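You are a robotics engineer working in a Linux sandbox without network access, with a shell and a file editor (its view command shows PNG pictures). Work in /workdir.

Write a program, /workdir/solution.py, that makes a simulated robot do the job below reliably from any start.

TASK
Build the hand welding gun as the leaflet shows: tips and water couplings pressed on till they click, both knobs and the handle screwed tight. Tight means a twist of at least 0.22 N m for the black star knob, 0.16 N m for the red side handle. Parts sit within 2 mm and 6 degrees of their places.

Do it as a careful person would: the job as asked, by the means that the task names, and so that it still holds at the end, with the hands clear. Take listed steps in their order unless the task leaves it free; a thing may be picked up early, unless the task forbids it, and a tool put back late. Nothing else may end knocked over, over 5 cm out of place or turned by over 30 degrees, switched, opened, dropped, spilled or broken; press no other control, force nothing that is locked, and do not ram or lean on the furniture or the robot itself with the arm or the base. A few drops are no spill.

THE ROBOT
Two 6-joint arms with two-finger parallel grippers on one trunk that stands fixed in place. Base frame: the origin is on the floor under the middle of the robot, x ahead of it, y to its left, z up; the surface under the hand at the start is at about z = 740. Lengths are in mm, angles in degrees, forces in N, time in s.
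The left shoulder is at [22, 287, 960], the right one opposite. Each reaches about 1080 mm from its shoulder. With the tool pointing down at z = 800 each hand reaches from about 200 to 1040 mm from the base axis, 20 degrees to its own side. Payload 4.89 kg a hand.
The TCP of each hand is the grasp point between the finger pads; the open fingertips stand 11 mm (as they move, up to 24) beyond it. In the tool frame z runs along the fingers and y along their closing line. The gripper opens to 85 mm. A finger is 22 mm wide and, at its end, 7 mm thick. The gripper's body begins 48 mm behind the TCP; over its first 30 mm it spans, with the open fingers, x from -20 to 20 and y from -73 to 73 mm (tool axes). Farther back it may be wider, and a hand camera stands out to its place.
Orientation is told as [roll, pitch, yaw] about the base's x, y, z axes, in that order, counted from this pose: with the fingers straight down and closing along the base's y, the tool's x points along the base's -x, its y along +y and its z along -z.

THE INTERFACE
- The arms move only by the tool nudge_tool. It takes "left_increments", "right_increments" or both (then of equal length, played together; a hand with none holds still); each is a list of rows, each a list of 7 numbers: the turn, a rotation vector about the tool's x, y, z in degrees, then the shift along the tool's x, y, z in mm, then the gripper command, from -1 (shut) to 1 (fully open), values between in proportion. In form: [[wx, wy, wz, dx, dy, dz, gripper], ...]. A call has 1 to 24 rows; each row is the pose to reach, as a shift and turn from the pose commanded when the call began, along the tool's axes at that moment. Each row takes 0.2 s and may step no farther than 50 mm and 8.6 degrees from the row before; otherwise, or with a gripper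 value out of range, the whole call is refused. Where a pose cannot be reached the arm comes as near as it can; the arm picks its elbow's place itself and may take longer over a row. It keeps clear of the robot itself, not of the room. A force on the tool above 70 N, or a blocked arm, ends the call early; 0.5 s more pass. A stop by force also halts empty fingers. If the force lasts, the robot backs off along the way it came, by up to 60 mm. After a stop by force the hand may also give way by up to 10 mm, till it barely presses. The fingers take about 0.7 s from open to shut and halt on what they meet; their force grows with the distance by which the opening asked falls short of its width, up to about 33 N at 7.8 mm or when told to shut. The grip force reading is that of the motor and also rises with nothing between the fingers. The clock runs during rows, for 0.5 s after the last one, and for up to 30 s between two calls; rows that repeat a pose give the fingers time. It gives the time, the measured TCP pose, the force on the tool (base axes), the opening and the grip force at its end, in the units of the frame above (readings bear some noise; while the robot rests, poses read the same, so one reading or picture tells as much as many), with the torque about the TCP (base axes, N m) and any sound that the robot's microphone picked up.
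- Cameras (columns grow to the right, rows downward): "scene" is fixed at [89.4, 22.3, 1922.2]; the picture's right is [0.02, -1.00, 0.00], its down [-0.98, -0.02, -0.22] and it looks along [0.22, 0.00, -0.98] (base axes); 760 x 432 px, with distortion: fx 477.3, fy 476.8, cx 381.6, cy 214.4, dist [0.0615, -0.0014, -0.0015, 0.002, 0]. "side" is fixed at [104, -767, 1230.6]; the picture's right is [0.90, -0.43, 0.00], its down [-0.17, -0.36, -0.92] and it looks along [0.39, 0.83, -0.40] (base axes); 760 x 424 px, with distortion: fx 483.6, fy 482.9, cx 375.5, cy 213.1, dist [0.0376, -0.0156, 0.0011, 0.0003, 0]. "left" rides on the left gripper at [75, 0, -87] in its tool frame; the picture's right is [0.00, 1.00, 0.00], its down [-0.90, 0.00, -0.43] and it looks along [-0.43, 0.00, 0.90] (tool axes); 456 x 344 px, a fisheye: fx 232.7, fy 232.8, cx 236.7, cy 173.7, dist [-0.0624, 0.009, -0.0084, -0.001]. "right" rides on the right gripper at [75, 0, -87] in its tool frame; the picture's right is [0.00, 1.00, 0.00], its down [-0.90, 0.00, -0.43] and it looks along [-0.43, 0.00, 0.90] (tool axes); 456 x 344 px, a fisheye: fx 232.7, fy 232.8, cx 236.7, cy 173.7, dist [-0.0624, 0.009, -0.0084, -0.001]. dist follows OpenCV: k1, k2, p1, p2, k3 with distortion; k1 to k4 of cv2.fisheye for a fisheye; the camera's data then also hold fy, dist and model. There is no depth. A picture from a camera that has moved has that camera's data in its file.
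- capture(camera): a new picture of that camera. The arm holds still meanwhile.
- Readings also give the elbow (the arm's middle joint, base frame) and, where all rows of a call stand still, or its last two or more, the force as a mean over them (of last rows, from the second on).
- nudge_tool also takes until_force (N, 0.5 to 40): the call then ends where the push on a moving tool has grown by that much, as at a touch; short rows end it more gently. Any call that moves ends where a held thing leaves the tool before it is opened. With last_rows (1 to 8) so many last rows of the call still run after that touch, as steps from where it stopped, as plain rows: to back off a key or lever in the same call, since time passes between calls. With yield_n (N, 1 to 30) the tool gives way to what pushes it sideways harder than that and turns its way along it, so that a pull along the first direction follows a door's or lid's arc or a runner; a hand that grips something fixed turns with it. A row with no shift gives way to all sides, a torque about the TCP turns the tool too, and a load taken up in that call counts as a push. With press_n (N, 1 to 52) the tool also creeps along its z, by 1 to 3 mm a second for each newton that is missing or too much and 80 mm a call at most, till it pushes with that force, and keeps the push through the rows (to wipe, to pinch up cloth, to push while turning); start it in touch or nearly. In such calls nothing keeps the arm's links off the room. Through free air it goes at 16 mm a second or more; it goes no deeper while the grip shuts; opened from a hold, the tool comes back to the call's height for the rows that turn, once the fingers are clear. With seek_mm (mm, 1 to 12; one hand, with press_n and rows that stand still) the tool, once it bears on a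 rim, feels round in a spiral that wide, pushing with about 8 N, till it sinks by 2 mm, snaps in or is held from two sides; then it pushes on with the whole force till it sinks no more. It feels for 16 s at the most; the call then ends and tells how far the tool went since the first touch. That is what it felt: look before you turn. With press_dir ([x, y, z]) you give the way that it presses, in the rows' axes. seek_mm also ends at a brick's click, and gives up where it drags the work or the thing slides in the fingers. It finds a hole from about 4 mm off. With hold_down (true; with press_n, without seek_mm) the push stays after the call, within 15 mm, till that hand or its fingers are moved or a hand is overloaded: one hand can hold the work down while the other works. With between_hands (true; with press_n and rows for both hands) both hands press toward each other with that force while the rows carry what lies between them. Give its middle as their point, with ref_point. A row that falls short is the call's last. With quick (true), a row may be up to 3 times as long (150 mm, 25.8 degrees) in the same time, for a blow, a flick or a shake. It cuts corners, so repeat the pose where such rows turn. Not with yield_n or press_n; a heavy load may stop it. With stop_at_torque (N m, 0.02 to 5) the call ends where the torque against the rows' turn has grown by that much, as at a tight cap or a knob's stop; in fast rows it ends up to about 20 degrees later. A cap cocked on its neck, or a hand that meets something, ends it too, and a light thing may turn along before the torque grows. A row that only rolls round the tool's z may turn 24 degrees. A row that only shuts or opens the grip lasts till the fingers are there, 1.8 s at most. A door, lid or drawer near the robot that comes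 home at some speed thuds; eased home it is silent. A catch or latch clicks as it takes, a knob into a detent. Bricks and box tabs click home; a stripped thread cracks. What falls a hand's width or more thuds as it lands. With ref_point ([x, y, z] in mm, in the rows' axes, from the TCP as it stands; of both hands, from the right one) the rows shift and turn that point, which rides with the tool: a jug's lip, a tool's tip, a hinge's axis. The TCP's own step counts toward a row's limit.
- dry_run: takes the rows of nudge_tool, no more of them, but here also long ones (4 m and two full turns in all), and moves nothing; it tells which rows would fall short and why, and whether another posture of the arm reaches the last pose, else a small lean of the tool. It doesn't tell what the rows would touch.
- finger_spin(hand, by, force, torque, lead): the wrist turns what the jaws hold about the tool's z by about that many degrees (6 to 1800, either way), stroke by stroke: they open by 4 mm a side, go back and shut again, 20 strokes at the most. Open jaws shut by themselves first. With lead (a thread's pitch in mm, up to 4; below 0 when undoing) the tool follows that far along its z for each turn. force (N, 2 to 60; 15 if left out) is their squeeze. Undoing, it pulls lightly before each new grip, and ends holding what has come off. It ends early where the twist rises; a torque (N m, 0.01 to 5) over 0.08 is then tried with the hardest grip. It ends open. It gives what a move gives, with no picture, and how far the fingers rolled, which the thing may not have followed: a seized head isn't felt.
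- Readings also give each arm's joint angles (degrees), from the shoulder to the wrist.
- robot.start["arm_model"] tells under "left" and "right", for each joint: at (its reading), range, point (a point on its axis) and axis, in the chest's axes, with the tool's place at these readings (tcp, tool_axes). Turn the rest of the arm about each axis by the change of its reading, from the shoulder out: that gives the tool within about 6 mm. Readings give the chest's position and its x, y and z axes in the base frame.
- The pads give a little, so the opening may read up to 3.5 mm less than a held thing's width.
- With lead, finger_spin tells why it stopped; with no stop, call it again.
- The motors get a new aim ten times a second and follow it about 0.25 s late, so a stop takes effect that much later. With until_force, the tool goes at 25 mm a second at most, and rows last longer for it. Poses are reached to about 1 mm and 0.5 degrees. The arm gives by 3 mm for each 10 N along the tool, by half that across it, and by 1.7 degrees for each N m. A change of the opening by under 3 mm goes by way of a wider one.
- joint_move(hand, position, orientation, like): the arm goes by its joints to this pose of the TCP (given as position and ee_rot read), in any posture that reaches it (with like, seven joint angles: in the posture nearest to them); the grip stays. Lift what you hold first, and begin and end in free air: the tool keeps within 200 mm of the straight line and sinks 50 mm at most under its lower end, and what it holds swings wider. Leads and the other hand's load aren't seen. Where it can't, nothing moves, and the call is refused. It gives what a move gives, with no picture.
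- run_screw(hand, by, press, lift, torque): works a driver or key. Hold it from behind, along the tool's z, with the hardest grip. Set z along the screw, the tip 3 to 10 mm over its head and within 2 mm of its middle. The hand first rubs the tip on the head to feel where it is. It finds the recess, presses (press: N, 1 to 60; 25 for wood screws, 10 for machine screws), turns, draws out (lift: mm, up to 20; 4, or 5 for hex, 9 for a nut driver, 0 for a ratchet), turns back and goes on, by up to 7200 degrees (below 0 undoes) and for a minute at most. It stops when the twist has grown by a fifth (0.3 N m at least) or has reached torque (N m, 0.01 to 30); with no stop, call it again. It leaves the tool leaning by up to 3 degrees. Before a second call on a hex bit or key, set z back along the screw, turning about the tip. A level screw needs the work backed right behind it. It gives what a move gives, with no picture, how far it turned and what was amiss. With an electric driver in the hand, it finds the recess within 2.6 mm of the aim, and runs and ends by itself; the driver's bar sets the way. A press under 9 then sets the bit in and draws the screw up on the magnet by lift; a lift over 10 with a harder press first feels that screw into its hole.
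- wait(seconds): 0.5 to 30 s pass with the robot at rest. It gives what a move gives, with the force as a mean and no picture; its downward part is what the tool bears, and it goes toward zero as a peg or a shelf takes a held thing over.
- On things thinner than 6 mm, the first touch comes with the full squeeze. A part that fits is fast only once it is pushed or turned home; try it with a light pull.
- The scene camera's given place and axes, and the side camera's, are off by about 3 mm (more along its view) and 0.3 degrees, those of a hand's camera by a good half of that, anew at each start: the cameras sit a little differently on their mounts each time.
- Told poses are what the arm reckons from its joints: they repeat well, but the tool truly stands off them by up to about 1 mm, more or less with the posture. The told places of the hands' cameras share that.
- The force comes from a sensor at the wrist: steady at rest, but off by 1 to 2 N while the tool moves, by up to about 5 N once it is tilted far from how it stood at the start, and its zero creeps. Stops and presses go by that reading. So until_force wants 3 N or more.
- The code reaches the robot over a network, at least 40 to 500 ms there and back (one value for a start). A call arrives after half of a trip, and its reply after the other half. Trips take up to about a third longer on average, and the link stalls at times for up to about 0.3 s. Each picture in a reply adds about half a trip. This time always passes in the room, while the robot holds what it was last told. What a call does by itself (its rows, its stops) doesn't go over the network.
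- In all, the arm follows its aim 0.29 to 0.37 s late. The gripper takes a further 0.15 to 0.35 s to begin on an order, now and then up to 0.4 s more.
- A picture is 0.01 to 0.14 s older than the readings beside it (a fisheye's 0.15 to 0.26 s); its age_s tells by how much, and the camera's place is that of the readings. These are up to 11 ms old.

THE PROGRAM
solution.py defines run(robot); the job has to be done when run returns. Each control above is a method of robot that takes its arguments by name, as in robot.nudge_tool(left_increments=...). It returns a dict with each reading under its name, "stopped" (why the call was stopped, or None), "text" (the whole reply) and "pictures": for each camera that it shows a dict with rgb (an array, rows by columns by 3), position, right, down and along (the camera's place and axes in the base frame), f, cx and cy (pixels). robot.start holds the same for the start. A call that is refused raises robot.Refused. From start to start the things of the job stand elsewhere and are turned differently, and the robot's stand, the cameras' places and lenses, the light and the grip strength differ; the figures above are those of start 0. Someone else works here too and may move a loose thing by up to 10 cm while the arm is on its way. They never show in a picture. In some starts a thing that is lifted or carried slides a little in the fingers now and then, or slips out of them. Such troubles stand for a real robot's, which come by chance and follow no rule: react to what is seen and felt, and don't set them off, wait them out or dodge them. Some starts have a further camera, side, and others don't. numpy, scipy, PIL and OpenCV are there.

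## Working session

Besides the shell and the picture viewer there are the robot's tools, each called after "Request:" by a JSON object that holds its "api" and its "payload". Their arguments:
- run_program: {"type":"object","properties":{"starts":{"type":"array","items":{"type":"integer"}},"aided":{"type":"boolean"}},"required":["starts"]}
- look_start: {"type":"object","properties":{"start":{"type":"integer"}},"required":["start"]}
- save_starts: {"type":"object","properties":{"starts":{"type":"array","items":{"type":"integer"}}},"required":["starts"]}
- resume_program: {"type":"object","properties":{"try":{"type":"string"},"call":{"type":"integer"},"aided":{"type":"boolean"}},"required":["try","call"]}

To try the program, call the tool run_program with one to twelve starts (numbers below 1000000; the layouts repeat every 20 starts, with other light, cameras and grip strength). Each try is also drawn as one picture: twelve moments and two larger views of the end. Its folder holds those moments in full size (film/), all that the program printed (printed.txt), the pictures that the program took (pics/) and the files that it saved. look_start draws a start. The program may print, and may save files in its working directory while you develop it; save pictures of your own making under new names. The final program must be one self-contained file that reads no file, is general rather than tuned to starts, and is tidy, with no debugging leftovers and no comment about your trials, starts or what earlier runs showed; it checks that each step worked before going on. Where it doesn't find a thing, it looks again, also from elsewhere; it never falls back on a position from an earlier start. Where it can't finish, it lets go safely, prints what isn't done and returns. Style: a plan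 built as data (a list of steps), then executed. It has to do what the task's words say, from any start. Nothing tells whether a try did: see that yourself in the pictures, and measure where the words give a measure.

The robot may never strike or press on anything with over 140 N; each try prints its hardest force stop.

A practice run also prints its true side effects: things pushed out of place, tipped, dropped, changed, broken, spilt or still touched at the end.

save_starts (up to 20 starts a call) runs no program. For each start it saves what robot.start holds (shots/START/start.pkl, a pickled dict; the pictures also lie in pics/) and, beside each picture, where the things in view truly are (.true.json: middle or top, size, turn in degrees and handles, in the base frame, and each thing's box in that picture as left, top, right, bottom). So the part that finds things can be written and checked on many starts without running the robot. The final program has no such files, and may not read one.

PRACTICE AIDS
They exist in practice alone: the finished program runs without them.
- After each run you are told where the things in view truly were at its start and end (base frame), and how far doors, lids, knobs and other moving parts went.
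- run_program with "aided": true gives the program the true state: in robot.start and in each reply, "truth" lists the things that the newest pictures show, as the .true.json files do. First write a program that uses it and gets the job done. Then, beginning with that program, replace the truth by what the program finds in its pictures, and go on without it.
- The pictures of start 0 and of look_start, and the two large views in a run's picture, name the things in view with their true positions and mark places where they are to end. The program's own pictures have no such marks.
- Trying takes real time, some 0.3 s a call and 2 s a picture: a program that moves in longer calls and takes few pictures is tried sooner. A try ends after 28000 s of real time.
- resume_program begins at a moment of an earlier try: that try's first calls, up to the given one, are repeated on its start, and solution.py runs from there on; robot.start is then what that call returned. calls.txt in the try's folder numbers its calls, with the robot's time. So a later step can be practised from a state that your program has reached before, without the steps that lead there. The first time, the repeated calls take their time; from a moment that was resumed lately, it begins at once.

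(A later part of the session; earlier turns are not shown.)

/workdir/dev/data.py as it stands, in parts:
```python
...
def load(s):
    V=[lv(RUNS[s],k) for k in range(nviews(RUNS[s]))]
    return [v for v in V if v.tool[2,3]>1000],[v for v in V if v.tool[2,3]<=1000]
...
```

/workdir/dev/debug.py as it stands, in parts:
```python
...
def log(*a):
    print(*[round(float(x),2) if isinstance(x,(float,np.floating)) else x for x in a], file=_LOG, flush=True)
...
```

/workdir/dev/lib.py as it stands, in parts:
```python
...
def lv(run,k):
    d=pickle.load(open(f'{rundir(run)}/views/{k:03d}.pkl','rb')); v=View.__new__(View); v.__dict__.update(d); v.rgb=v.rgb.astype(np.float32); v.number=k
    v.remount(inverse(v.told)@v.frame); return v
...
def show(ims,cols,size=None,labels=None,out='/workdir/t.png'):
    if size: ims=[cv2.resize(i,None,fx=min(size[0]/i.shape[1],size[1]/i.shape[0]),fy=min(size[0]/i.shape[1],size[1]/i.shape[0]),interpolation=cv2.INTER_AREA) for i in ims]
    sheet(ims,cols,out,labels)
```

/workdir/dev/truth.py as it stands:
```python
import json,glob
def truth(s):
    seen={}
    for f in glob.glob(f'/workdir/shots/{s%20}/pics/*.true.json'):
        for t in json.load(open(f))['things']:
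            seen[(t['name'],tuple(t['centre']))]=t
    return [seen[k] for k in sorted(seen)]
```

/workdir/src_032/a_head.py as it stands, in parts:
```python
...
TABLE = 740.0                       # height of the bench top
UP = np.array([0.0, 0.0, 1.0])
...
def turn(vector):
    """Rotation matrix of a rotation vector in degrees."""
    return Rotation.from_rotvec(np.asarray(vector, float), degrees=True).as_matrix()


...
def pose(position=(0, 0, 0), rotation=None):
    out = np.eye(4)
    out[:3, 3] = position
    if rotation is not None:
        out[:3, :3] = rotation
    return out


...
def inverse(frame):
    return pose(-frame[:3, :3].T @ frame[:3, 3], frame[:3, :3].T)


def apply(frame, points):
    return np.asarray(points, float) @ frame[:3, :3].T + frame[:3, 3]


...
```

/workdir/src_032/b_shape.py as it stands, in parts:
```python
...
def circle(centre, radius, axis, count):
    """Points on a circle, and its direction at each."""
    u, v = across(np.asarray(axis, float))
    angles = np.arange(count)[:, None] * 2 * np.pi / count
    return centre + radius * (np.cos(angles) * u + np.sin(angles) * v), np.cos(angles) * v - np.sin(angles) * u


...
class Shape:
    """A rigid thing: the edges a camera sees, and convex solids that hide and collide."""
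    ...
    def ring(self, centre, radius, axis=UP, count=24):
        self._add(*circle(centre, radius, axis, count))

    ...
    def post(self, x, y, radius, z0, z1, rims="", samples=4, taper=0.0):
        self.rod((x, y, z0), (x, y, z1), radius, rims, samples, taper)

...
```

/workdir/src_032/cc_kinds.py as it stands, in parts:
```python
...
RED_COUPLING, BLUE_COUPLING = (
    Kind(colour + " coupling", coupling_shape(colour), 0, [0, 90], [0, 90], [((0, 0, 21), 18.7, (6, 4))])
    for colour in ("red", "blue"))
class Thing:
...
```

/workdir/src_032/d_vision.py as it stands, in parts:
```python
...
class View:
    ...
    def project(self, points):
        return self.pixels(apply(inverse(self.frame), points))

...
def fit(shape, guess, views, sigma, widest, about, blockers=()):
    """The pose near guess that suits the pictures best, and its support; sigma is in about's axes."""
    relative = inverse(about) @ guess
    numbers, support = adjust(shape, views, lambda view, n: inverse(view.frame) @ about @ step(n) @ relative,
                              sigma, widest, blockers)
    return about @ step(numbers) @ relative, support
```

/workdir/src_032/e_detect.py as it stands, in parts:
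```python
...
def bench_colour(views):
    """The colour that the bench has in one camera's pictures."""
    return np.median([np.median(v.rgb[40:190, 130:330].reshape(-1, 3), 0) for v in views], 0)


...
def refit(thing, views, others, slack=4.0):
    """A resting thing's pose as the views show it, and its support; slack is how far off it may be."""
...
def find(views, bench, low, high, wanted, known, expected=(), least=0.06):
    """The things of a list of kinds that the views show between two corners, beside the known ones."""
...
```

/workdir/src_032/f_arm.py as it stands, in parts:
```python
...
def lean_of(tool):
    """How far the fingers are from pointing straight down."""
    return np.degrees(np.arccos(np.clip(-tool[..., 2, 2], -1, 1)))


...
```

```bash
cd /workdir/dev; cat ../src/e_detect.py; grep -l "close look .* coupling.*\]), array(\[ *-\?[01]\.[0-9]* *, *-\?[01]\.[0-9]* *, *-\?0\. *\])" ../runs/*/log.txt
```

```text
# ------------------------------------------------------------------ finding things by colour and outline

# Each material from shade to glare, in multiples of the bench's colour.
BENCH_SHADES = [(0.55, 0.55, 0.55), (1.25, 1.25, 1.26)]
MATERIALS = {
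    "black": [(0.12, 0.115, 0.12), (0.9, 0.84, 0.9)],
    "steel": [(0.8, 0.76, 0.79), (3.0, 2.83, 3.0)],
    "cream": [(1.1, 1.0, 0.94), (3.0, 2.76, 2.7)],
    "copper": [(0.6, 0.33, 0.22), (1.7, 1.08, 0.83), (3.6, 2.7, 2.2)],
    "dull copper": [(0.6, 0.33, 0.22), (1.3, 0.8, 0.6), (2.2, 1.5, 1.17)],
    "brass": [(0.5, 0.38, 0.15), (1.55, 1.25, 0.72), (3.0, 2.6, 1.7)],
    "shiny brass": [(0.5, 0.38, 0.15), (1.55, 1.25, 0.72), (1.8, 1.65, 1.35), (2.3, 2.25, 2.5)],
    "yellow": [(1.2, 0.9, 0.3), (2.1, 1.66, 0.68), (3.0, 2.4, 1.1)],
    "red": [(0.7, 0.13, 0.12), (1.45, 0.5, 0.45), (1.9, 1.0, 1.0)],
    "blue": [(0.2, 0.35, 0.8), (0.65, 0.83, 1.4), (1.1, 1.25, 1.8)],
    "navy": [(0.35, 0.42, 0.55), (0.95, 1.0, 1.17)],
    "teal": [(0.45, 0.53, 0.57), (1.1, 1.15, 1.23)],
}
CHANNEL = {name: k for k, name in enumerate(["any", *MATERIALS])}      # "any" is all but the bench
CELL, STOREY = 2.0, 4.0             # grid of the search, across and upward
HALF_SHEET = 200                    # pixels for 45 degrees in a view turned to look straight down

# A pose worth a closer look: how far off it may be, the least score that it gets for its colours, and a weight.
Guess = namedtuple("Guess", "frame slack score trust", defaults=(0.0, 1.0))


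def bench_colour(views):
    """The colour that the bench has in one camera's pictures."""
    return np.median([np.median(v.rgb[40:190, 130:330].reshape(-1, 3), 0) for v in views], 0)


def materials_of(rgb, bench):
    """For each pixel and material, how much better that material suits it than the bench does."""
    def tone(colours):
        logs = np.log(colours + 0.08 * bench) - np.log(bench)
        return np.c_[logs.mean(1), logs[:, 0] - logs[:, 1], logs[:, 2] - logs[:, 1]].astype(np.float32)

    pixels, likeness = tone(rgb), []
    for shades in [BENCH_SHADES, *MATERIALS.values()]:
        shades = np.exp(ndimage.zoom(np.log(shades), (12 / len(shades), 1), order=1))
        tones = tone(np.minimum(shades * bench, 255.0))
        spread = 0.022 + 0.2 * np.linalg.norm(tones[:, 1:], axis=1)
        weights = np.c_[np.full(len(tones), 0.12), spread, spread].astype(np.float32) ** -2
        gaps = weights @ pixels.T ** 2 - 2 * (weights * tones) @ pixels.T + (weights * tones ** 2).sum(1)[:, None]
        likeness.append((1 + gaps.min(0) / 6) ** -4)
    likeness = np.array(likeness).T
    rivals = likeness[:, :1] + 0.03
    shares = likeness / (likeness + rivals)
    shares[:, 0] = 1 - likeness[:, 0] / (rivals[:, 0] + likeness[:, 1:].max(1) / 2)
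    return shares


class Evidence:
    """The materials that some views show above a stretch of the bench, known things left out."""

    def __init__(self, views, bench, low, high, known=()):
        self.origin = np.floor(np.array(low) / CELL).astype(int)
        self.size = np.ceil(np.array(high) / CELL).astype(int) - self.origin
        self.views, self.storeys = views, {}
        self.sheets = [self._sheet(view, bench[view.side], known) for view in views]

    @staticmethod
    def _sheet(view, bench, known):
        """The view as seen straight down: weighted material shares, and last the weight (0 to 255)."""
        slopes = np.stack(np.mgrid[-HALF_SHEET:HALF_SHEET, -HALF_SHEET:HALF_SHEET], -1) / HALF_SHEET
        rays = unit(np.dstack([slopes, -np.ones(slopes.shape[:2])]))
        pixels = view.project(view.eye + rays)
        weight = view.shows(pixels) * np.round(255 * np.clip((-rays[..., 2] - 0.69) / 0.31, 0, 1) ** 2)
        for thing in known:
            for solid in thing.kind.shape.solids:
                corners = apply(thing.frame, solid.corners) - view.eye
                corners = HALF_SHEET * (1 + corners[:, 1::-1] / np.maximum(-corners[:, 2:], 10))
                outline = cv2.convexHull(np.round(corners).astype(np.int32))
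                cv2.polylines(cv2.fillConvexPoly(weight, outline, 0), [outline], True, 0, 3)
        seen = weight > 0
        sheet = np.zeros((*weight.shape, len(CHANNEL) + 1), np.uint8)
        sheet[seen, :-1] = materials_of(sample(view.rgb, pixels)[seen], bench) * weight[seen, None] + 0.5
        sheet[..., -1] = weight
        return sheet

    def storey(self, level):
        """Material shares (0 to 255) on the grid at one height; middling where nothing is seen."""
        if level not in self.storeys:
            total = np.zeros((*self.size, len(CHANNEL) + 1), np.float32) + 0.004
            total[..., -1] = 0.01
            for view, sheet in zip(self.views, self.sheets):
                reach = (view.eye[2] - TABLE - level * STOREY) / CELL
                foot = view.eye[:2] / CELL - self.origin
                low, high = np.clip([foot - reach, foot + reach], 0, self.size).astype(int)
                if np.all(high > low):
                    x, y = HALF_SHEET * (1 + (low - foot) / reach)
                    mapping = np.array([[HALF_SHEET / reach, 0, y], [0, HALF_SHEET / reach, x]])
                    size, flags = tuple(map(int, high - low))[::-1], cv2.INTER_LINEAR | cv2.WARP_INVERSE_MAP
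                    patch = cv2.warpAffine(sheet, mapping, size, flags=flags)
                    total[low[0]:high[0], low[1]:high[1]] += np.float32(100 / reach ** 2) * patch
            self.storeys[level] = (255 * total[..., :-1] / total[..., -1:]).astype(np.uint8)
        return self.storeys[level]

    def share(self, cells, height, colour):
        """Share of a material at grid cells, 0 to 1."""
        x, y = np.clip(cells[..., 0], 0, self.size[0] - 1), np.clip(cells[..., 1], 0, self.size[1] - 1)
        return self.storey(round(height / STOREY))[x, y, CHANNEL[colour]] / np.float32(255)

    def score(self, kind, frame):
        """How well the colours suit a resting thing at one pose."""
        rest = kind.rest_of(frame)
        places, heights, colours, inside = stencil(kind, rest)
        cells = np.round(apply(frame @ inverse(kind.rests[rest]), np.c_[places, heights])[:, :2] / CELL).astype(int)
        shares = np.array([self.share(*point) for point in zip(cells - self.origin, heights, colours)])
        return np.where(inside, shares, 1 - shares).mean()

    def search(self, kind, rest, count):
        """The likeliest few poses of a kind of thing lying in one of its rests."""
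        places, heights, colours, inside = stencil(kind, rest)
        period = kind.period_at(kind.rests[rest])
        yaws = np.arange(-period / 2, period / 2, np.clip(250 / kind.radius, 2, 15)) if period else np.zeros(1)
        if kind is LEAFLET:
            yaws = yaws[np.abs(yaws) < 40]
        offsets = np.round(np.einsum("aij,pj->pai", turn(yaws[:, None] * UP)[:, :2, :2], places - places[0]) / CELL)
        offsets, coarse = offsets.astype(np.int16), 1 + (kind.radius > 150)
        first = self.storey(round(heights[0] / STOREY))[::coarse, ::coarse, CHANNEL[colours[0]]]
        cells = coarse * np.argwhere(first > 115).astype(np.int16)
        turns = np.tile(np.arange(len(yaws), dtype=np.int16), len(cells))
        cells, scores = np.repeat(cells, len(yaws), 0), np.zeros(len(turns), np.float32)
        for k in range(len(places)):
            share = self.share(cells + offsets[k, turns], heights[k], colours[k])
            scores += (share if inside[k] else 1 - share) / len(places)
            if k % 6 == 5 and len(scores) > 4000:
                best = np.argpartition(-scores, len(scores) // 2)[:len(scores) // 2]
                cells, turns, scores = cells[best], turns[best], scores[best]
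        found = []
        while len(found) < count and np.any(scores > 0.58):
            k = scores.argmax()
            frame = flat(*(cells[k] + self.origin) * CELL, TABLE, yaws[turns[k]]) @ flat(*-places[0], 0)
            found.append(frame @ kind.rests[rest])
            alike = (period < 360) | (np.abs(wrap(yaws[turns] - yaws[turns[k]])) < (100 if kind.radius > 30 else 25))
            scores[alike & (np.linalg.norm(cells - cells[k], axis=1) * CELL < min(6 + kind.radius / 2, 35))] = 0
        return found


@functools.cache
def stencil(kind, rest):
    """Test points of a resting thing: place, height, material, and whether it should be there."""
    frame = kind.rests[rest]
    origin, heights, colours = kind.shape.relief(frame, border=6)
    gap, nearest = ndimage.distance_transform_edt(colours == "", return_indices=True)
    holes = [apply(frame, centre)[:2] - origin for centre, _ in kind.shape.holes] if abs(frame[2, 2]) > 0.99 else []
    grid = np.stack(np.indices(heights.shape), -1)
    whole = heights < 90
    for centre, (_, radius) in zip(holes, kind.shape.holes):
        whole &= np.linalg.norm(grid - centre, axis=2) > radius + 0.5

    def scatter(mask, count):
        cells = np.argwhere(mask)
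        chosen = [cells[ndimage.distance_transform_edt(mask)[mask].argmax()]]
        distance = np.full(len(cells), np.inf)
        while len(chosen) < min(count, len(cells)):
            distance = np.minimum(distance, np.linalg.norm(cells - chosen[-1], axis=1))
            chosen.append(cells[distance.argmax()])
        return chosen

    areas = {c: ndimage.binary_erosion(whole & (colours == c), iterations=2 if kind.radius > 30 else 1)
             for c in dict.fromkeys(solid.colour for solid in kind.shape.solids)}
    areas = sorted((area for area in areas.values() if area.sum() > 12), key=lambda area: -area.sum())
    total = sum(area.sum() ** 0.5 for area in areas)
    points = [(k / 48 * total / area.sum() ** 0.5, cell, True) for area in areas
              for k, cell in enumerate(scatter(area, round(48 * area.sum() ** 0.5 / total)))]
    rim = (gap > 3) & (gap <= 4.5) & whole[tuple(nearest)]
    points += [((k + 1) / 32, cell, False) for k, cell in enumerate(scatter(rim, 32))]
    points += [(0.3, np.round(centre).astype(int), False) for centre in holes for _ in range(8 // len(holes))]
    _, cells, inside = zip(*sorted(points, key=lambda point: point[0]))
    source = tuple(nearest[(slice(None), *np.transpose(cells))])
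    return np.array(cells) + origin, heights[source], colours[source], inside


def best_views(views, point, count):
    """The views that show a point largest and most squarely."""
    def worth(view):
        away = view.eye - point
        return view.shows(view.project([point]))[0] * unit(away)[2] ** 2 / np.linalg.norm(away)

    return sorted((view for view in views if worth(view) > 0), key=worth)[-count:]


def refit(thing, views, others, slack=4.0):
    """A resting thing's pose as the views show it, and its support; slack is how far off it may be."""
    kind, middle = thing.kind, thing.middle
    blockers = [(other.kind.shape, other.frame) for other in others
                if np.linalg.norm(other.middle - middle) < other.kind.radius + kind.radius + 60]
    turning = slack * 100 / max(kind.radius, 30) if kind.period_at(thing.frame) else 0
    scale = max((view.focal[0] / np.linalg.norm(view.eye - middle) for view in views), default=1)
    widest = np.clip(1.5 * slack * scale, 3, 12)
    return fit(kind.shape, thing.frame, views, (slack, slack, 0, 0, 0, turning), widest, pose(middle), blockers)


def tips_in(tray, evidence):
    """The ways in which a tray may hold tips, scored by whether copper shows there."""
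    frame, support = refit(tray, best_views(evidence.views, tray.middle, 4), (), 3)
    for y, yaw in itertools.product(GROOVES if support > 0.3 else (), (0, 180)):
        groove = frame @ flat(0, y, TIP_IN_TRAY, yaw)
        cells = np.round(apply(groove, [(x, 0, 0) for x in (-4, 0, 4)])[:, :2] / CELL).astype(int) - evidence.origin
        copper, cream = (evidence.share(cells, TIP_IN_TRAY + 4, colour).mean() for colour in ("copper", "cream"))
        yield Guess(groove @ step((-TIP.middle[2], 0, 0, 0, 90, 0)), 0.2, 0.3 + 0.5 * copper / max(copper, cream, 0.01))


def right_way_round(tip, view):
    """How likely a tip's ends are as supposed, from 0 to 1: its mouth is a dark hole and its nose is not."""
    eye = apply(inverse(tip.frame), view.eye) - TIP.middle
    if np.linalg.norm(eye) > 230 or abs(unit(eye)[2]) < 0.3:
        return 1.0
    along = np.sign(eye[2]) * np.arange(TIP.middle[2], -4.5, -0.5)[:, None, None] * UP
    points = TIP.middle + along + np.array([[-2], [0], [2]]) * unit(np.cross(eye, UP))
    brightness = sample(view.rgb, view.project(apply(tip.frame, points))).mean((1, 2)) + 1
    nose = 2 * brightness[:13].min() / np.median(brightness[18:])
    return min(nose if eye[2] > 0 else 1 / nose, 1.0)


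def sightings(evidence, kind, count, known, expected):
    """Candidates for a kind of thing, rated by both colour and outline."""
    trays = [thing for thing in known if thing.kind is TRAY]
    slacks = (15,) if kind.radius > 150 else (4, 1.2) if kind is TIP else (4,)
    guesses = [Guess(frame, slack) for rest in range(len(kind.rests))
               for frame in evidence.search(kind, rest, count + 5) for slack in slacks]
    if kind in (LONG_ARM, SHORT_ARM):
        guesses += [Guess(guess.frame @ pose((x, 0, 0)), 4) for guess in guesses[:3] for x in (-20, -10, 10, 20)]
    guesses += [Guess(thing.frame, 2, 0.7, 1.2) for thing in expected]
    guesses = [guess for guess in guesses if not any(tray.covers(apply(guess.frame, kind.middle)) for tray in trays)]
    if kind is TIP:
        guesses += [guess for tray in trays for guess in tips_in(tray, evidence)]
    for guess in guesses:
        thing = Thing(kind, guess.frame)
        views = best_views(evidence.views, thing.middle, 4)
        thing.frame, support = refit(thing, views, known, guess.slack)
        score = max(guess.score, evidence.score(kind, thing.frame) if guess.slack > 1 else 0)
        likely = min((right_way_round(thing, view) for view in views if kind is TIP), default=1)
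        thing.merit = guess.trust * (score - 0.45) * support * likely * (0.85 if kind.rest_of(thing.frame) else 1)
        yield thing


def likeliest(candidates, wanted, ground):
    """The best set of candidates that can all be there: each in a place of its own, and no more than are wanted."""
    def pick(ranked):
        taken, left, chosen = copy.deepcopy(ground), list(wanted), []
        for thing in ranked:
            if thing.kind in left and taken.overlap(thing) < 0.35:
                left.remove(thing.kind)
                chosen.append(thing)
                taken.add(thing)
        return chosen

    candidates = sorted(candidates, key=lambda thing: -thing.merit)
    best = pick(candidates)
    for doubted in best:
        others = [thing for thing in candidates
                  if thing.kind is not doubted.kind or np.linalg.norm(thing.middle - doubted.middle) > thing.kind.radius]
        rival = pick(others)
        if sum(thing.merit ** 2 for thing in rival) > sum(thing.merit ** 2 for thing in best):
            best, candidates = rival, others
    return best


def find(views, bench, low, high, wanted, known, expected=(), least=0.06):
    """The things of a list of kinds that the views show between two corners, beside the known ones."""
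    found = []
    for largest, smallest in ((np.inf, 150), (150, 30), (30, 0)):
        kinds = [kind for kind in wanted if smallest <= kind.radius < largest]
        while kinds:
            solid = [thing for thing in known + found if thing.kind is not TRAY]
            evidence = Evidence(views, bench, low, high, solid)
            candidates = [thing for kind in dict.fromkeys(kinds)
                          for thing in sightings(evidence, kind, kinds.count(kind), known + found, expected)
                          if thing.merit > least]
            chosen = likeliest(candidates, kinds, Ground([thing for thing in solid if not thing.is_mounted()]))
            if not chosen:
                break
            for thing in chosen:
                kinds.remove(thing.kind)
                found.append(thing)
    return found
../runs/022_start87/log.txt
../runs/022_start90/log.txt
../runs/024_start106/log.txt
../runs/024_start107/log.txt
../runs/025_start115/log.txt
../runs/025_start120/log.txt
../runs/025_start121/log.txt
../runs/029_start127/log.txt
../runs/032_start155/log.txt
```

```bash
cd /workdir/dev; cat > c1.py <<'E'
from lib import *
import re
S=[]
for f in sorted(glob.glob('/workdir/runs/*/log.txt')):
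    L=open(f).read().splitlines(); k=None; name=f.split('/')[-2]; run=name[:3]+':'+name[9:]
    lying=False
    for l in L:
        m=re.match(r'\s+view (\d+)',l)
        if m: k=int(m.group(1))
        m=re.match(r'(?:close|second) look (red|blue) coupling \(array\(\[.*?\]\), array\(\[(.*?)\]\)',l)
        if m:
            ax=np.array([float(x) for x in m.group(2).split(',')]); lying=abs(ax[2])<0.5; col=m.group(1)
            if lying and l.startswith('close'): S.append((run,k,col,ax,'close'))
        elif l.startswith('close look'): lying=False
        if lying and l.startswith('between'): S.append((run,k,col,ax,'between'))
out=[]
for run,k,col,ax,what in S:
    try: v=lv(run,k)
    except Exception as e: print(run,k,'no view'); continue
    kind=RED_COUPLING if col=='red' else BLUE_COUPLING
    bench={v.side:bench_colour([lv(run,j) for j in range(18) if lv(run,j).side==v.side])}
    t=v.tool; p=t[:3,3]+t[:3,2]*((TABLE+9-t[2,3])/t[2,2])
    fs=find([v],bench,p[:2]-50,p[:2]+50,[kind],[],least=0.02)
    if not fs: print(run,k,'none'); continue
    th=fs[0]; fr=th.frame
    flip=pose(th.middle)@pose(rotation=turn(180*UP))@pose(-th.middle)@fr
    if fr[:3,2]@ax<0: fr,flip=flip,fr
    if run=='032:155': fr,flip=flip,fr
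    a=refit(Thing(kind,fr),[v],[],2); b=refit(Thing(kind,flip),[v],[],2)
    print(run,k,col,what,'lean',round(float(lean_of(t))),'z',round(fr[2,2],2),'true',round(a[1],2),'flip',round(b[1],2))
    if abs(fr[2,2])<0.5: out.append((run,k,col,what,a[0]))
pickle.dump(out,open('coup.pkl','wb'))
ims=[]
for run,k,col,what,fr in out:
    v=lv(run,k); px=v.project([apply(fr,(0,0,20))])[0].astype(int); im=np.pad(v.rgb.astype(np.uint8),((60,60),(60,60),(0,0)))
    c=cv2.resize(im[px[1]+15:px[1]+105,px[0]+15:px[0]+105],(315,315),interpolation=cv2.INTER_CUBIC)
    q=(v.project([apply(fr,(0,0,-7))])[0]-px+45)*3.5
    cv2.circle(c,tuple(map(int,q)),4,(0,255,0),-1); ims.append(c)
show(ims,6,labels=[f'{o[0]} {o[1]}' for o in out])
E
python3 c1.py
```

```text
024:106 131 blue close lean 0 z 0.0 true 0.56 flip 0.41
024:106 132 blue between lean 0 z 0.0 true 0.51 flip 0.49
024:106 135 blue close lean 0 z 0.0 true 0.66 flip 0.56
024:106 139 blue close lean 60 z 0.0 true 0.71 flip 0.63
024:106 140 blue between lean 60 z 0.0 true 0.64 flip 0.58
024:107 155 blue close lean 60 z 0.0 true 0.65 flip 0.55
024:107 156 blue between lean 60 z 0.0 true 0.66 flip 0.56
024:107 161 blue close lean 60 z 0.0 true 0.7 flip 0.6
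024:107 162 blue between lean 60 z 0.0 true 0.65 flip 0.53
025:115 176 red close lean 0 z 0.0 true 0.65 flip 0.55
025:115 177 red between lean 0 z 0.0 true 0.52 flip 0.35
025:115 180 red close lean 0 z 0.0 true 0.61 flip 0.5
025:115 181 red close lean 45 z 0.0 true 0.62 flip 0.57
025:115 182 red between lean 45 z 0.0 true 0.56 flip 0.51
025:115 192 blue close lean 0 z 0.0 true 0.49 flip 0.44
025:115 193 blue between lean 0 z 0.0 true 0.42 flip 0.46
025:115 196 blue close lean 0 z 0.0 true 0.54 flip 0.44
025:115 200 blue close lean 30 z 0.0 true 0.65 flip 0.54
025:115 201 blue between lean 30 z 0.0 true 0.61 flip 0.41
025:120 159 red close lean 60 z 0.0 true 0.66 flip 0.56
025:120 160 red between lean 60 z 0.0 true 0.6 flip 0.53
025:121 160 blue close lean 0 z 0.0 true 0.54 flip 0.47
025:121 164 blue close lean 45 z 0.0 true 0.65 flip 0.58
025:121 165 blue between lean 45 z 0.0 true 0.64 flip 0.5
029:127 130 blue close lean 60 z 0.0 true 0.59 flip 0.55
029:127 131 blue between lean 60 z 0.0 true 0.57 flip 0.5
032:155 222 red close lean 0 z 0.0 true 0.62 flip 0.54
032:155 223 red between lean 0 z 0.0 true 0.53 flip 0.38
032:155 226 red close lean 0 z 0.0 true 0.6 flip 0.51
032:155 227 none
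032:155 228 none
```

View /workdir/t.png

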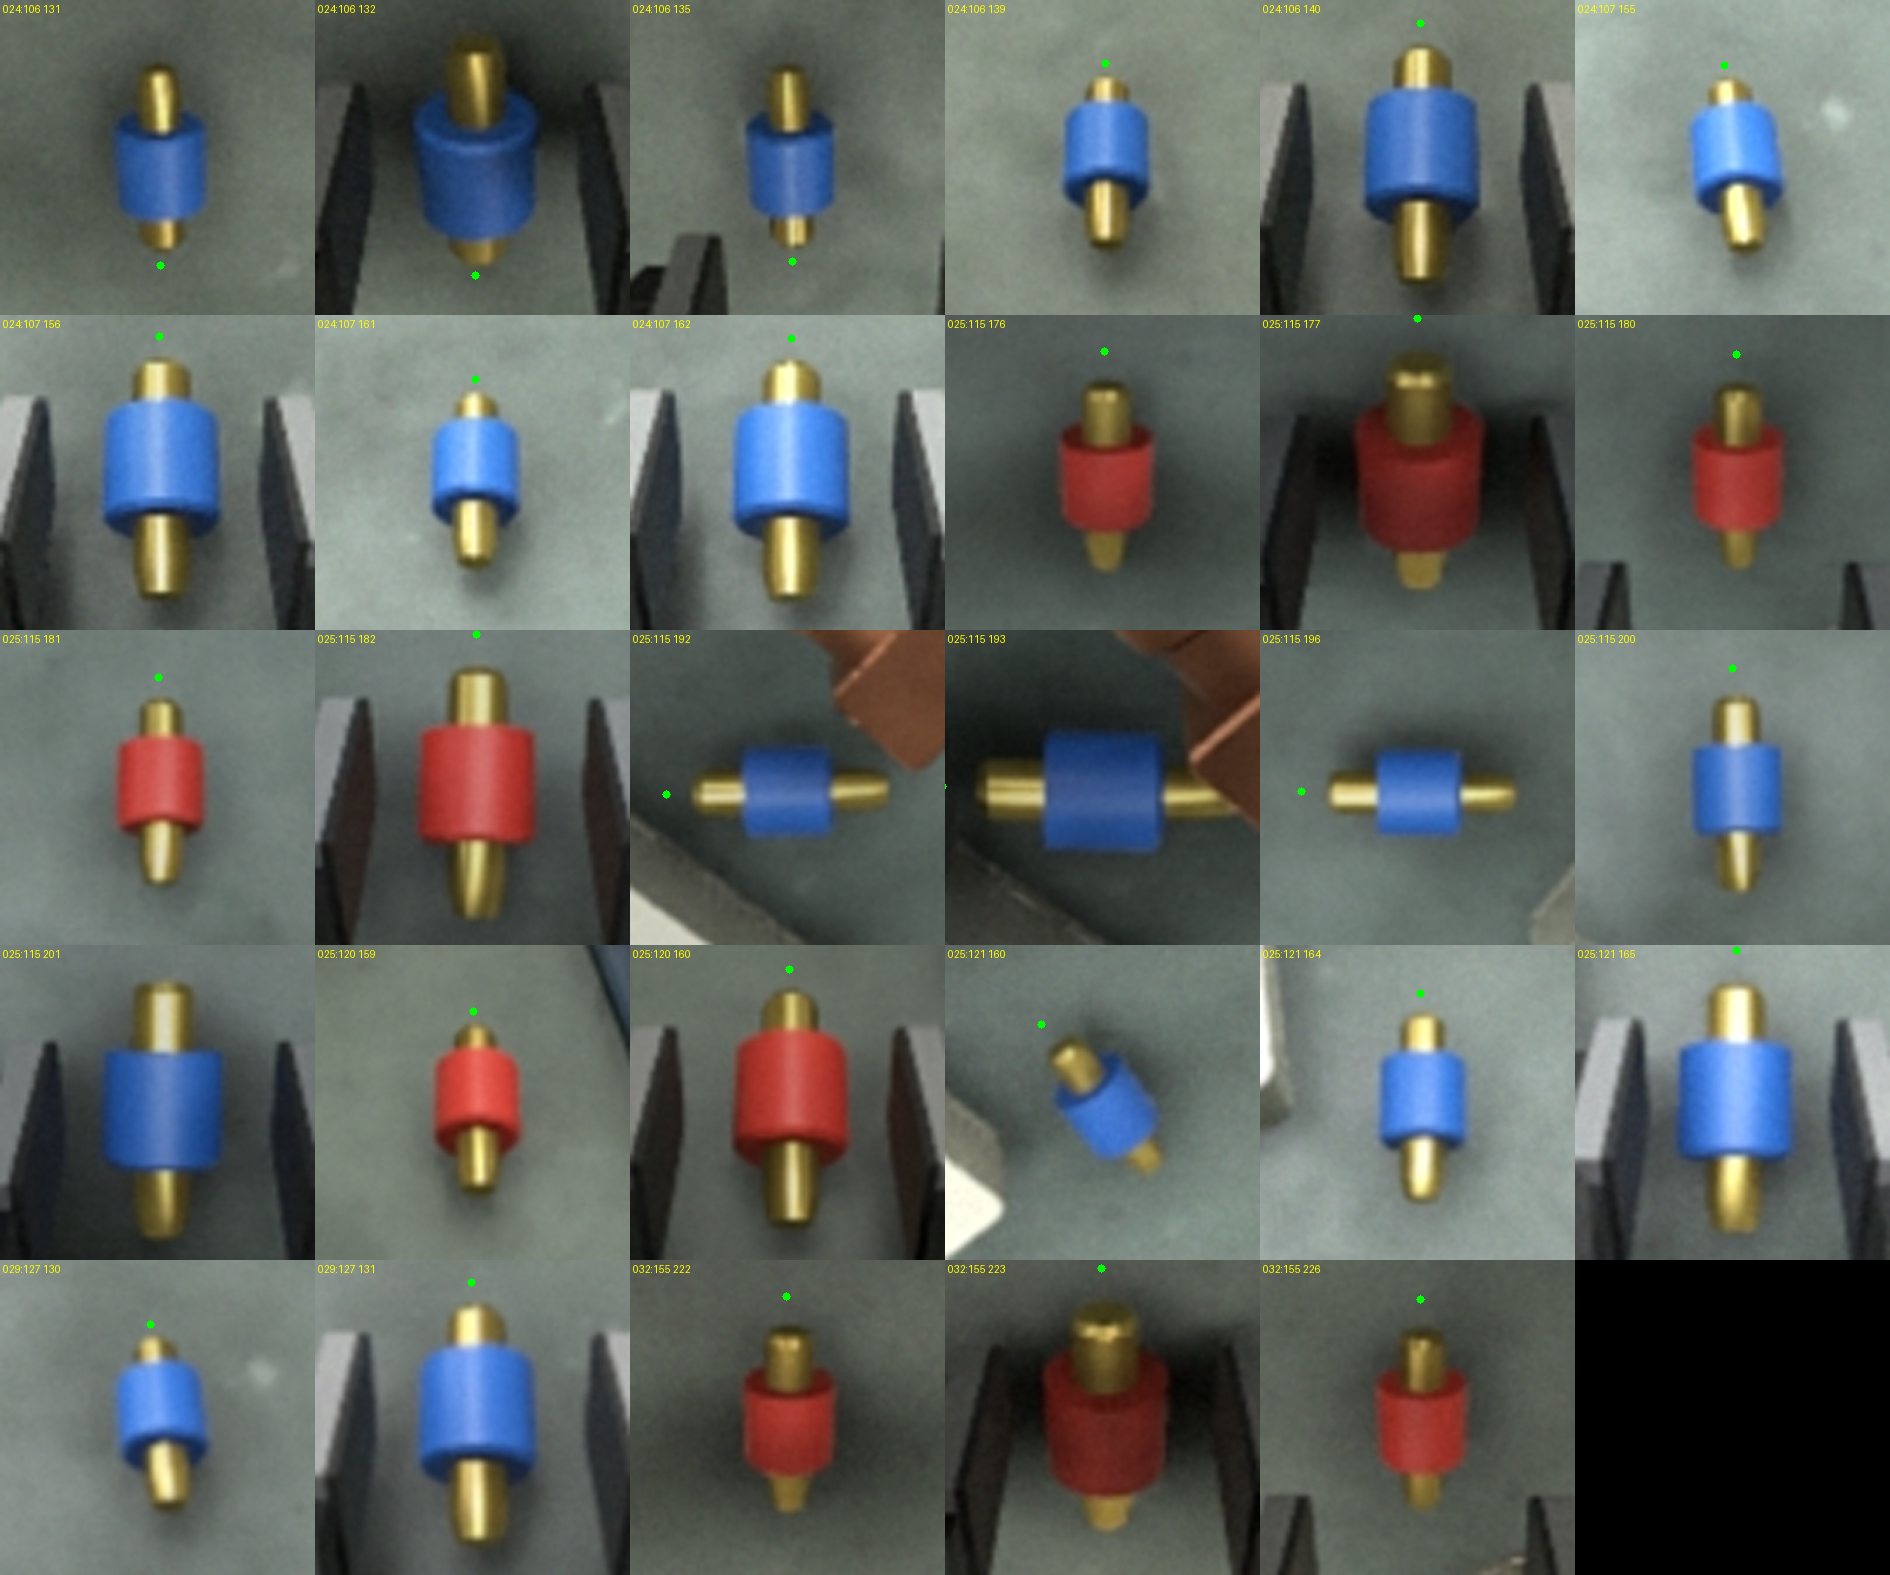

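```bash
cd /workdir/dev; cat > c2.py <<'E'
from lib import *
out=pickle.load(open('coup.pkl','rb'))
V=[lv(r,k) for r,k,*_ in out]
def shape(p):
    s=Shape('red')
    s.post(0,0,p['R'],p['b0'],p['b1'],'se',samples=p.get('nb',6))
    s.colour='shiny brass'
    s.post(0,0,p['rp'],p['p0']+p['ch'],p['b0'],samples=p.get('n',4))
    s.ring((0,0,p['p0']),p['re'],count=16)
    s.post(0,0,p['rb'],p['b1'],p['top'],taper=p['tp'],samples=p.get('n',4))
    s.ring((0,0,p['top']),p['rt'],count=16)
    return s
def flipped(fr,mid=19.5):
    return fr@pose((0,0,2*mid),turn((180,0,0)))
def ev(p,both=False):
    s=shape(p); A=[];B=[]
    for (r,k,col,what,fr),v in zip(out,V):
        m=pose(apply(fr,(0,0,20)))
        A.append(fit(s,fr,[v],(2,2,0,0,0,6),5,m)[1])
        if both: B.append(fit(s,flipped(fr),[v],(2,2,0,0,0,6),5,m)[1])
    return (np.array(A),np.array(B)) if both else np.mean(A)
if __name__=='__main__':
    p=dict(R=9.35,b0=11,b1=28,rp=4.85,p0=0,ch=1,re=4,rb=4.5,top=41,tp=1,rt=3.4)
    best=ev(p); print(best)
    for st in (0.4,0.2,0.1):
        for key in p:
            if key=='b0': continue
            for sg in (1,-1):
                while True:
                    q=dict(p); q[key]=round(p[key]+sg*st,2); e=ev(q)
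                    if e>best+1e-4: best,p=e,q
                    else: break
        print(round(best,3),p,flush=True)
    A,B=ev(p,True); print(A.round(2),B.round(2),(A-B).round(2),sep='\n')
E
time python3 c2.py
```

```text
0.5959066135646004
0.623 {'R': 9.35, 'b0': 11, 'b1': 28.4, 'rp': 5.25, 'p0': 0, 'ch': 0.6, 're': 3.6, 'rb': 4.9, 'top': 41.4, 'tp': 1, 'rt': 3.0}
0.627 {'R': 9.35, 'b0': 11, 'b1': 28.6, 'rp': 5.05, 'p0': 0, 'ch': 0.8, 're': 3.6, 'rb': 4.7, 'top': 41.4, 'tp': 0.8, 'rt': 3.0}
0.628 {'R': 9.35, 'b0': 11, 'b1': 28.7, 'rp': 5.05, 'p0': 0, 'ch': 0.8, 're': 3.6, 'rb': 4.7, 'top': 41.4, 'tp': 0.8, 'rt': 3.0}
[0.55 0.52 0.64 0.74 0.65 0.7  0.68 0.76 0.67 0.69 0.48 0.65 0.63 0.63 0.55 0.52 0.6  0.7  0.65 0.66 0.62 0.63 0.66 0.58 0.67 0.59 0.68 0.48 0.61]
[0.44 0.45 0.52 0.56 0.54 0.56 0.56 0.57 0.56 0.55 0.33 0.51 0.58 0.44 0.4  0.41 0.43 0.49 0.43 0.52 0.54 0.51 0.56 0.43 0.51 0.5  0.53 0.35 0.52]
[0.12 0.07 0.12 0.18 0.11 0.14 0.12 0.19 0.11 0.14 0.15 0.13 0.05 0.19 0.15 0.11 0.17 0.2  0.23 0.14 0.08 0.12 0.1  0.16 0.16 0.09 0.15 0.13 0.09]
real	0m13.243s
user	0m13.376s
sys	0m0.052s
```

```bash
cd /workdir; grep -n -B14 -A8 "robot refused" runs/032_start149/log.txt | cut -c1-330; grep -l "robot refused" runs/*/log.txt; cat runs/032_start{138,149,157}/printed.txt; sed -n '/    def berth/,/    def way(/p' src/g_plan.py; cat dev/ed.py dev/mk.sh; grep -n "def step" -A6 src/a_head.py
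```

```text
277-detour inf True
278-way clevis pin left 18.53 3.0 6.27 9.26 45.0 23.7
279-  #199 t=464.8 l p=[494.   18.9 891.9] r=[-0.2, -45.0, -29.9] F=[2.  0.  1.8] T=[ 0.08  0.34 -0.1 ] w=85.1 g=0.0
280-  view 65
281-close look clevis pin (array([ 0.09, -0.06,  0.  ]), array([ 0.,  0., -1.]), 180.0, 0.11748327700046902)
282-  #203 t=471.3 l p=[525.1   0.9 787.4] r=[-0.2, -45.0, -29.9] F=[1.4 0.4 1.8] T=[ 0.    0.26 -0.06] w=23.6 g=0.1
283-  #204 t=473.1 l p=[524.9   0.6 774.8] r=[-0.2, -45.0, -29.9] F=[ 1.9 -0.1  1.8] T=[ 0.07  0.31 -0.06] w=23.6 g=0.0
284-  view 66
285-between [-3.31  2.67  0.  ] 0.29
286-  #206 t=475.4 l p=[524.9   0.6 774.9] r=[-0.2, -45.0, -29.9] F=[ 2.7 -0.4  1.9] T=[ 0.1   0.39 -0.08] w=0.0 g=26.5
287-  #207 t=477.3 l p=[524.9   0.6 774.9] r=[-0.2, -45.0, -29.9] F=[ 2.6 -0.5  1.9] T=[ 0.11  0.38 -0.07] w=23.9 g=0.1
288-TROUBLE the clevis pin was missed by the fingers
289-  #208 t=479.0 l p=[524.8   0.8 791.4] r=[-0.2, -45.0, -29.9] F=[ 2.3 -0.3  0.6] T=[ 0.05  0.24 -0.08] w=23.9 g=0.0
290-  #209 t=482.5 l p=[398.1 218.8 866.4] r=[0.7, -33.4, -22.9] F=[ 1.2 -0.6  1. ] T=[0.09 0.18 0.  ] w=85.1 g=0.1 left hand out of reach, approached as far as the arm can: row 11 (row 11: the arm would meet the robot's body; short by 10.0 mm and 1.0 degrees)
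291:TROUBLE the robot refused: row 1 steps farther than a row can; nothing moved
292-  #211 t=484.4 l p=[398.3 218.7 866.5] r=[0.9, -33.3, -22.9] F=[ 1.3 -0.4  1.1] T=[0.06 0.21 0.  ] w=85.1 g=0.1
293-  #212 t=488.1 l p=[398.3 219.7 867.2] r=[0.9, -33.3, -22.9] F=[ 1.3 -0.3  0.8] T=[ 0.05  0.17 -0.01] w=85.1 g=0.0 left hand out of reach, approached as far as the arm can: row 2 (row 2: the arm would meet the robot's body; short by 32.0 mm and 2.0 degrees)
294-  view 67
295-  #214 t=494.1 l p=[ 617.3  751.5 1039.1] r=[-0.2, -0.1, 0.2] F=[ 0.2 -0.4 -0.2] T=[0.04 0.01 0.  ] w=85.1 g=0.1
296-  view 68
297-  #216 t=497.4 l p=[ 740.8  750.2 1040.1] r=[0.3, 0.1, 0.2] F=[-0.8 -0.4  0.5] T=[ 0.05 -0.13  0.01] w=85.1 g=0.0
298-  view 69
299-  #218 t=500.4 l p=[ 831.6  738.2 1039.8] r=[-0.2, 0.1, 0.2] F=[ 0.  -0.1 -0.2] T=[ 0.02  0.01 -0.01] w=85.1 g=0.0
runs/017_start49/log.txt
runs/020_start67/log.txt
runs/032_start149/log.txt
collar mislabelled as clevis pin
The gun is built.
collar mislabelled as clevis pin
The gun is built.
collar mislabelled as clevis pin
The gun is built.
    def berth(self, arm, hold, frames, twist, run_up=None, drop=0.0, ground=None):
        """The cheapest of several like poses of a part, or None; it may be let go up to drop above its pose."""
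        best, ground = None, ground or self.ground
        for cost, part, tool, posture in self.options(arm, hold, frames, twist):
            if cost >= cost_of(best):
                break
            lowest = apply(tool, gripper_corners(hold.width))[:, 2].min()
            wrist = (posture.wrist[:, None] + BALL).reshape(-1, 3)
            if lowest + drop < TABLE + CLEARANCE or self.ground.headroom(wrist, 15) < 0:
                continue
            line_of_sight = apply(tool, np.linspace(CAMERA, (0, 0, 15), 25))
            cost += 2 * (run_up is None and self.ground.headroom(line_of_sight, 1) < 0)
            for extra, gap, margin in ROOM:
                opening = min(hold.width + 2 * gap, FULLY_OPEN)
                points = apply(tool, closing_skin(hold.width, opening))
                if run_up is not None and run_up.any():
                    points = np.vstack([points, apply(tool, hand_skin(hold.width)) + run_up])
                short = max(CLEARANCE - ground.headroom(points, margin), 0)
                if short <= drop and cost + extra + 3 * short ** 0.5 < cost_of(best):
                    best = Berth(cost + extra + 3 * short ** 0.5, part, tool, opening, short)
                if short == 0:
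                    break
        return best

    def take(self, arm, hold, thing):
        """The berth from which an arm can take a thing with a hold, or None."""
        key = (arm, hold.frame.tobytes(), thing)
        if key not in self.takes:
            present = arm.solve(arm.aim)
            self.takes[key] = self.berth(arm, hold, thing.kind.alike(thing.frame), present.twist if present else 0)
        return self.takes[key]

    def way(self, thing, goals=None, run_up=STRAIGHT_DOWN, drop=0.0, holds=None, limit=np.inf):
def sub(f,a,b):
    f='/workdir/src/'+f; s=open(f).read(); assert s.count(a)==1,(f,a,s.count(a)); open(f,'w').write(s.replace(a,b))
def between(f,a,b,new):
    """replace from the start of a up to (not including) b"""
    f='/workdir/src/'+f; s=open(f).read(); assert s.count(a)==1,(f,a,s.count(a)); i=s.index(a); j=s.index(b,i+1) if b else len(s); open(f,'w').write(s[:i]+new+s[j:])
#!/bin/bash
# mk.sh [experiment.py] : build solution.py with debugging
cd /workdir; export LC_ALL=C; cat src/[a-y]*.py dev/debug.py ${1:-src/z_main.py} > solution.py; python3 -m py_compile solution.py
40:def step(six):
41-    """Pose of a shift (mm) and a rotation vector (degrees)."""
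42-    return pose(six[:3], turn(six[3:]))
43-
44-
45-def inverse(frame):
46-    return pose(-frame[:3, :3].T @ frame[:3, 3], frame[:3, :3].T)
```

```bash
cd /workdir/dev; cp -r ../src ../src_032b 2>/dev/null; ls -d ../src_* src_* 2>/dev/null; cat > c3.py <<'E'
from c2 import *
for n in (4,6,8):
  for nb in (6,4):
    p={'R': 9.35, 'b0': 11, 'b1': 28.6, 'rp': 5.0, 'p0': 0, 'ch': 0.0, 're': 3.6, 'rb': 4.7, 'top': 41.4, 'tp': 0.9, 'rt': 3.1,'n':n,'nb':nb}
    A,B=ev(p,True); print(n,nb,A.mean().round(3),np.sort(A/B)[:5].round(2),np.mean(A/B).round(2))
E
python3 c3.py; cat > c4.py <<'E'
# upright couplings: support with the old and the new model
from c2 import *
import re
p={'R': 9.35, 'b0': 11, 'b1': 28.6, 'rp': 5.0, 'p0': 0, 'ch': 0.0, 're': 3.6, 'rb': 4.7, 'top': 41.4, 'tp': 0.9, 'rt': 3.1,'n':6,'nb':6}
new=shape(p); R=[]
for f in sorted(glob.glob('/workdir/runs/032*/log.txt'))+sorted(glob.glob('/workdir/runs/029*/log.txt')):
    name=f.split('/')[-2]; run=name[:3]+':'+name[9:]; up=False
    for l in open(f):
        m=re.match(r'\s+view (\d+)',l)
        if m: k=int(m.group(1))
        if l.startswith('close look'): up=bool(re.match(r'close look (red|blue) coupling \(array\(\[.*?\]\), array\(\[0., 0., 1.\]\)',l))
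        if up and l.startswith('between'):
            v=lv(run,k); g=pose((*v.tool[:2,3],TABLE))
            if lean_of(v.tool)>2: continue
            a=fit(RED_COUPLING.shape,g,[v],(2,2,0,0,0,0),6,g); b=fit(new,g,[v],(2,2,0,0,0,0),6,g)
            c=fit(new,g@pose((0,0,41.4),turn((180,0,0))),[v],(2,2,0,0,0,0),6,g)
            d=inverse(v.tool)[:3,:3]@(b[0][:3,3]-a[0][:3,3])
            R.append((a[1],b[1],c[1],d[0],d[1]))
R=np.array(R); print(len(R),R.mean(0),R.min(0),R.max(0))
E
python3 c4.py
```

```text
../src_017
../src_020
../src_022
../src_024
../src_029
../src_030
../src_031
../src_032
../src_032b
4 6 0.63 [1.11 1.14 1.16 1.16 1.19] 1.29
4 4 0.624 [1.12 1.17 1.18 1.19 1.22] 1.32
6 6 0.621 [1.14 1.14 1.19 1.2  1.21] 1.31
6 4 0.616 [1.15 1.18 1.2  1.21 1.22] 1.34
8 6 0.609 [1.15 1.15 1.17 1.2  1.21] 1.32
8 4 0.604 [1.16 1.18 1.2  1.21 1.23] 1.35
45 [ 0.57  0.54  0.44  0.33 -0.  ] [ 0.11  0.12  0.27 -1.72 -0.29] [0.75 0.7  0.59 0.6  0.08]
```

```bash
cd /workdir/dev; cat > c5.py <<'E'
from c2 import *
import re
U=[]
for f in sorted(glob.glob('/workdir/runs/032*/log.txt'))+sorted(glob.glob('/workdir/runs/029*/log.txt')):
    name=f.split('/')[-2]; run=name[:3]+':'+name[9:]; up=False
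    for l in open(f):
        m=re.match(r'\s+view (\d+)',l)
        if m: k=int(m.group(1))
        if l.startswith('close look'): up=bool(re.match(r'close look (red|blue) coupling \(array\(\[.*?\]\), array\(\[0., 0., 1.\]\)',l))
        if up and l.startswith('between'):
            v=lv(run,k); g=pose((*v.tool[:2,3],TABLE))
            if lean_of(v.tool)>2: continue
            a=fit(RED_COUPLING.shape,g,[v],(2,2,0,0,0,0),6,g)
            if a[1]>0.3: U.append((v,a[0],a[1]))
def up(p):
    s=shape(p); R=[]
    for v,g,s0 in U:
        b=fit(s,g,[v],(2,2,0,0,0,0),4,g); R.append((b[1],(inverse(v.tool)[:3,:3]@(b[0][:3,3]-g[:3,3]))[0]))
    return np.array(R).mean(0)
print('old',np.mean([u[2] for u in U]),len(U))
base={'R': 9.35, 'b0': 11, 'b1': 28, 'rp': 5.0, 'p0': 0, 'ch': 0.0, 're': 3.6, 'rb': 4.7, 'top': 41, 'tp': 0.9, 'rt': 3.5,'n':6,'nb':6}
for ch in ({},{'b1':28.3},{'b1':28.6},{'top':41.4},{'rt':3.2},{'rb':4.5,'tp':0.8},{'rb':4.5,'tp':0.8,'n':4},{'rb':4.4,'tp':0.8,'n':4,'b1':28.3},{'rb':4.2,'tp':0.6,'n':4}):
    p={**base,**ch}; A,B=ev(p,True); print(ch,up(p).round(3),A.mean().round(3),np.sort(A/B)[:4].round(2),np.mean(A/B).round(2),flush=True)
E
python3 c5.py
```

```text
old 0.5942660354393062 42
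{} [ 0.61 -0.01] 0.599 [1.07 1.14 1.18 1.2 ] 1.3
{'b1': 28.3} [0.61 0.07] 0.609 [1.08 1.13 1.14 1.19] 1.29
{'b1': 28.6} [0.59 0.13] 0.605 [1.1  1.13 1.13 1.14] 1.29
{'top': 41.4} [0.62 0.16] 0.592 [1.03 1.15 1.16 1.17] 1.3
{'rt': 3.2} [0.57 0.11] 0.604 [1.05 1.11 1.19 1.22] 1.3
{'rb': 4.5, 'tp': 0.8} [ 0.6  -0.01] 0.596 [1.   1.11 1.13 1.2 ] 1.29
{'rb': 4.5, 'tp': 0.8, 'n': 4} [ 0.6  -0.01] 0.603 [1.02 1.09 1.15 1.17] 1.27
{'rb': 4.4, 'tp': 0.8, 'n': 4, 'b1': 28.3} [0.59 0.07] 0.609 [0.94 1.08 1.13 1.15] 1.27
{'rb': 4.2, 'tp': 0.6, 'n': 4} [ 0.59 -0.01] 0.598 [0.98 1.1  1.17 1.17] 1.27
```

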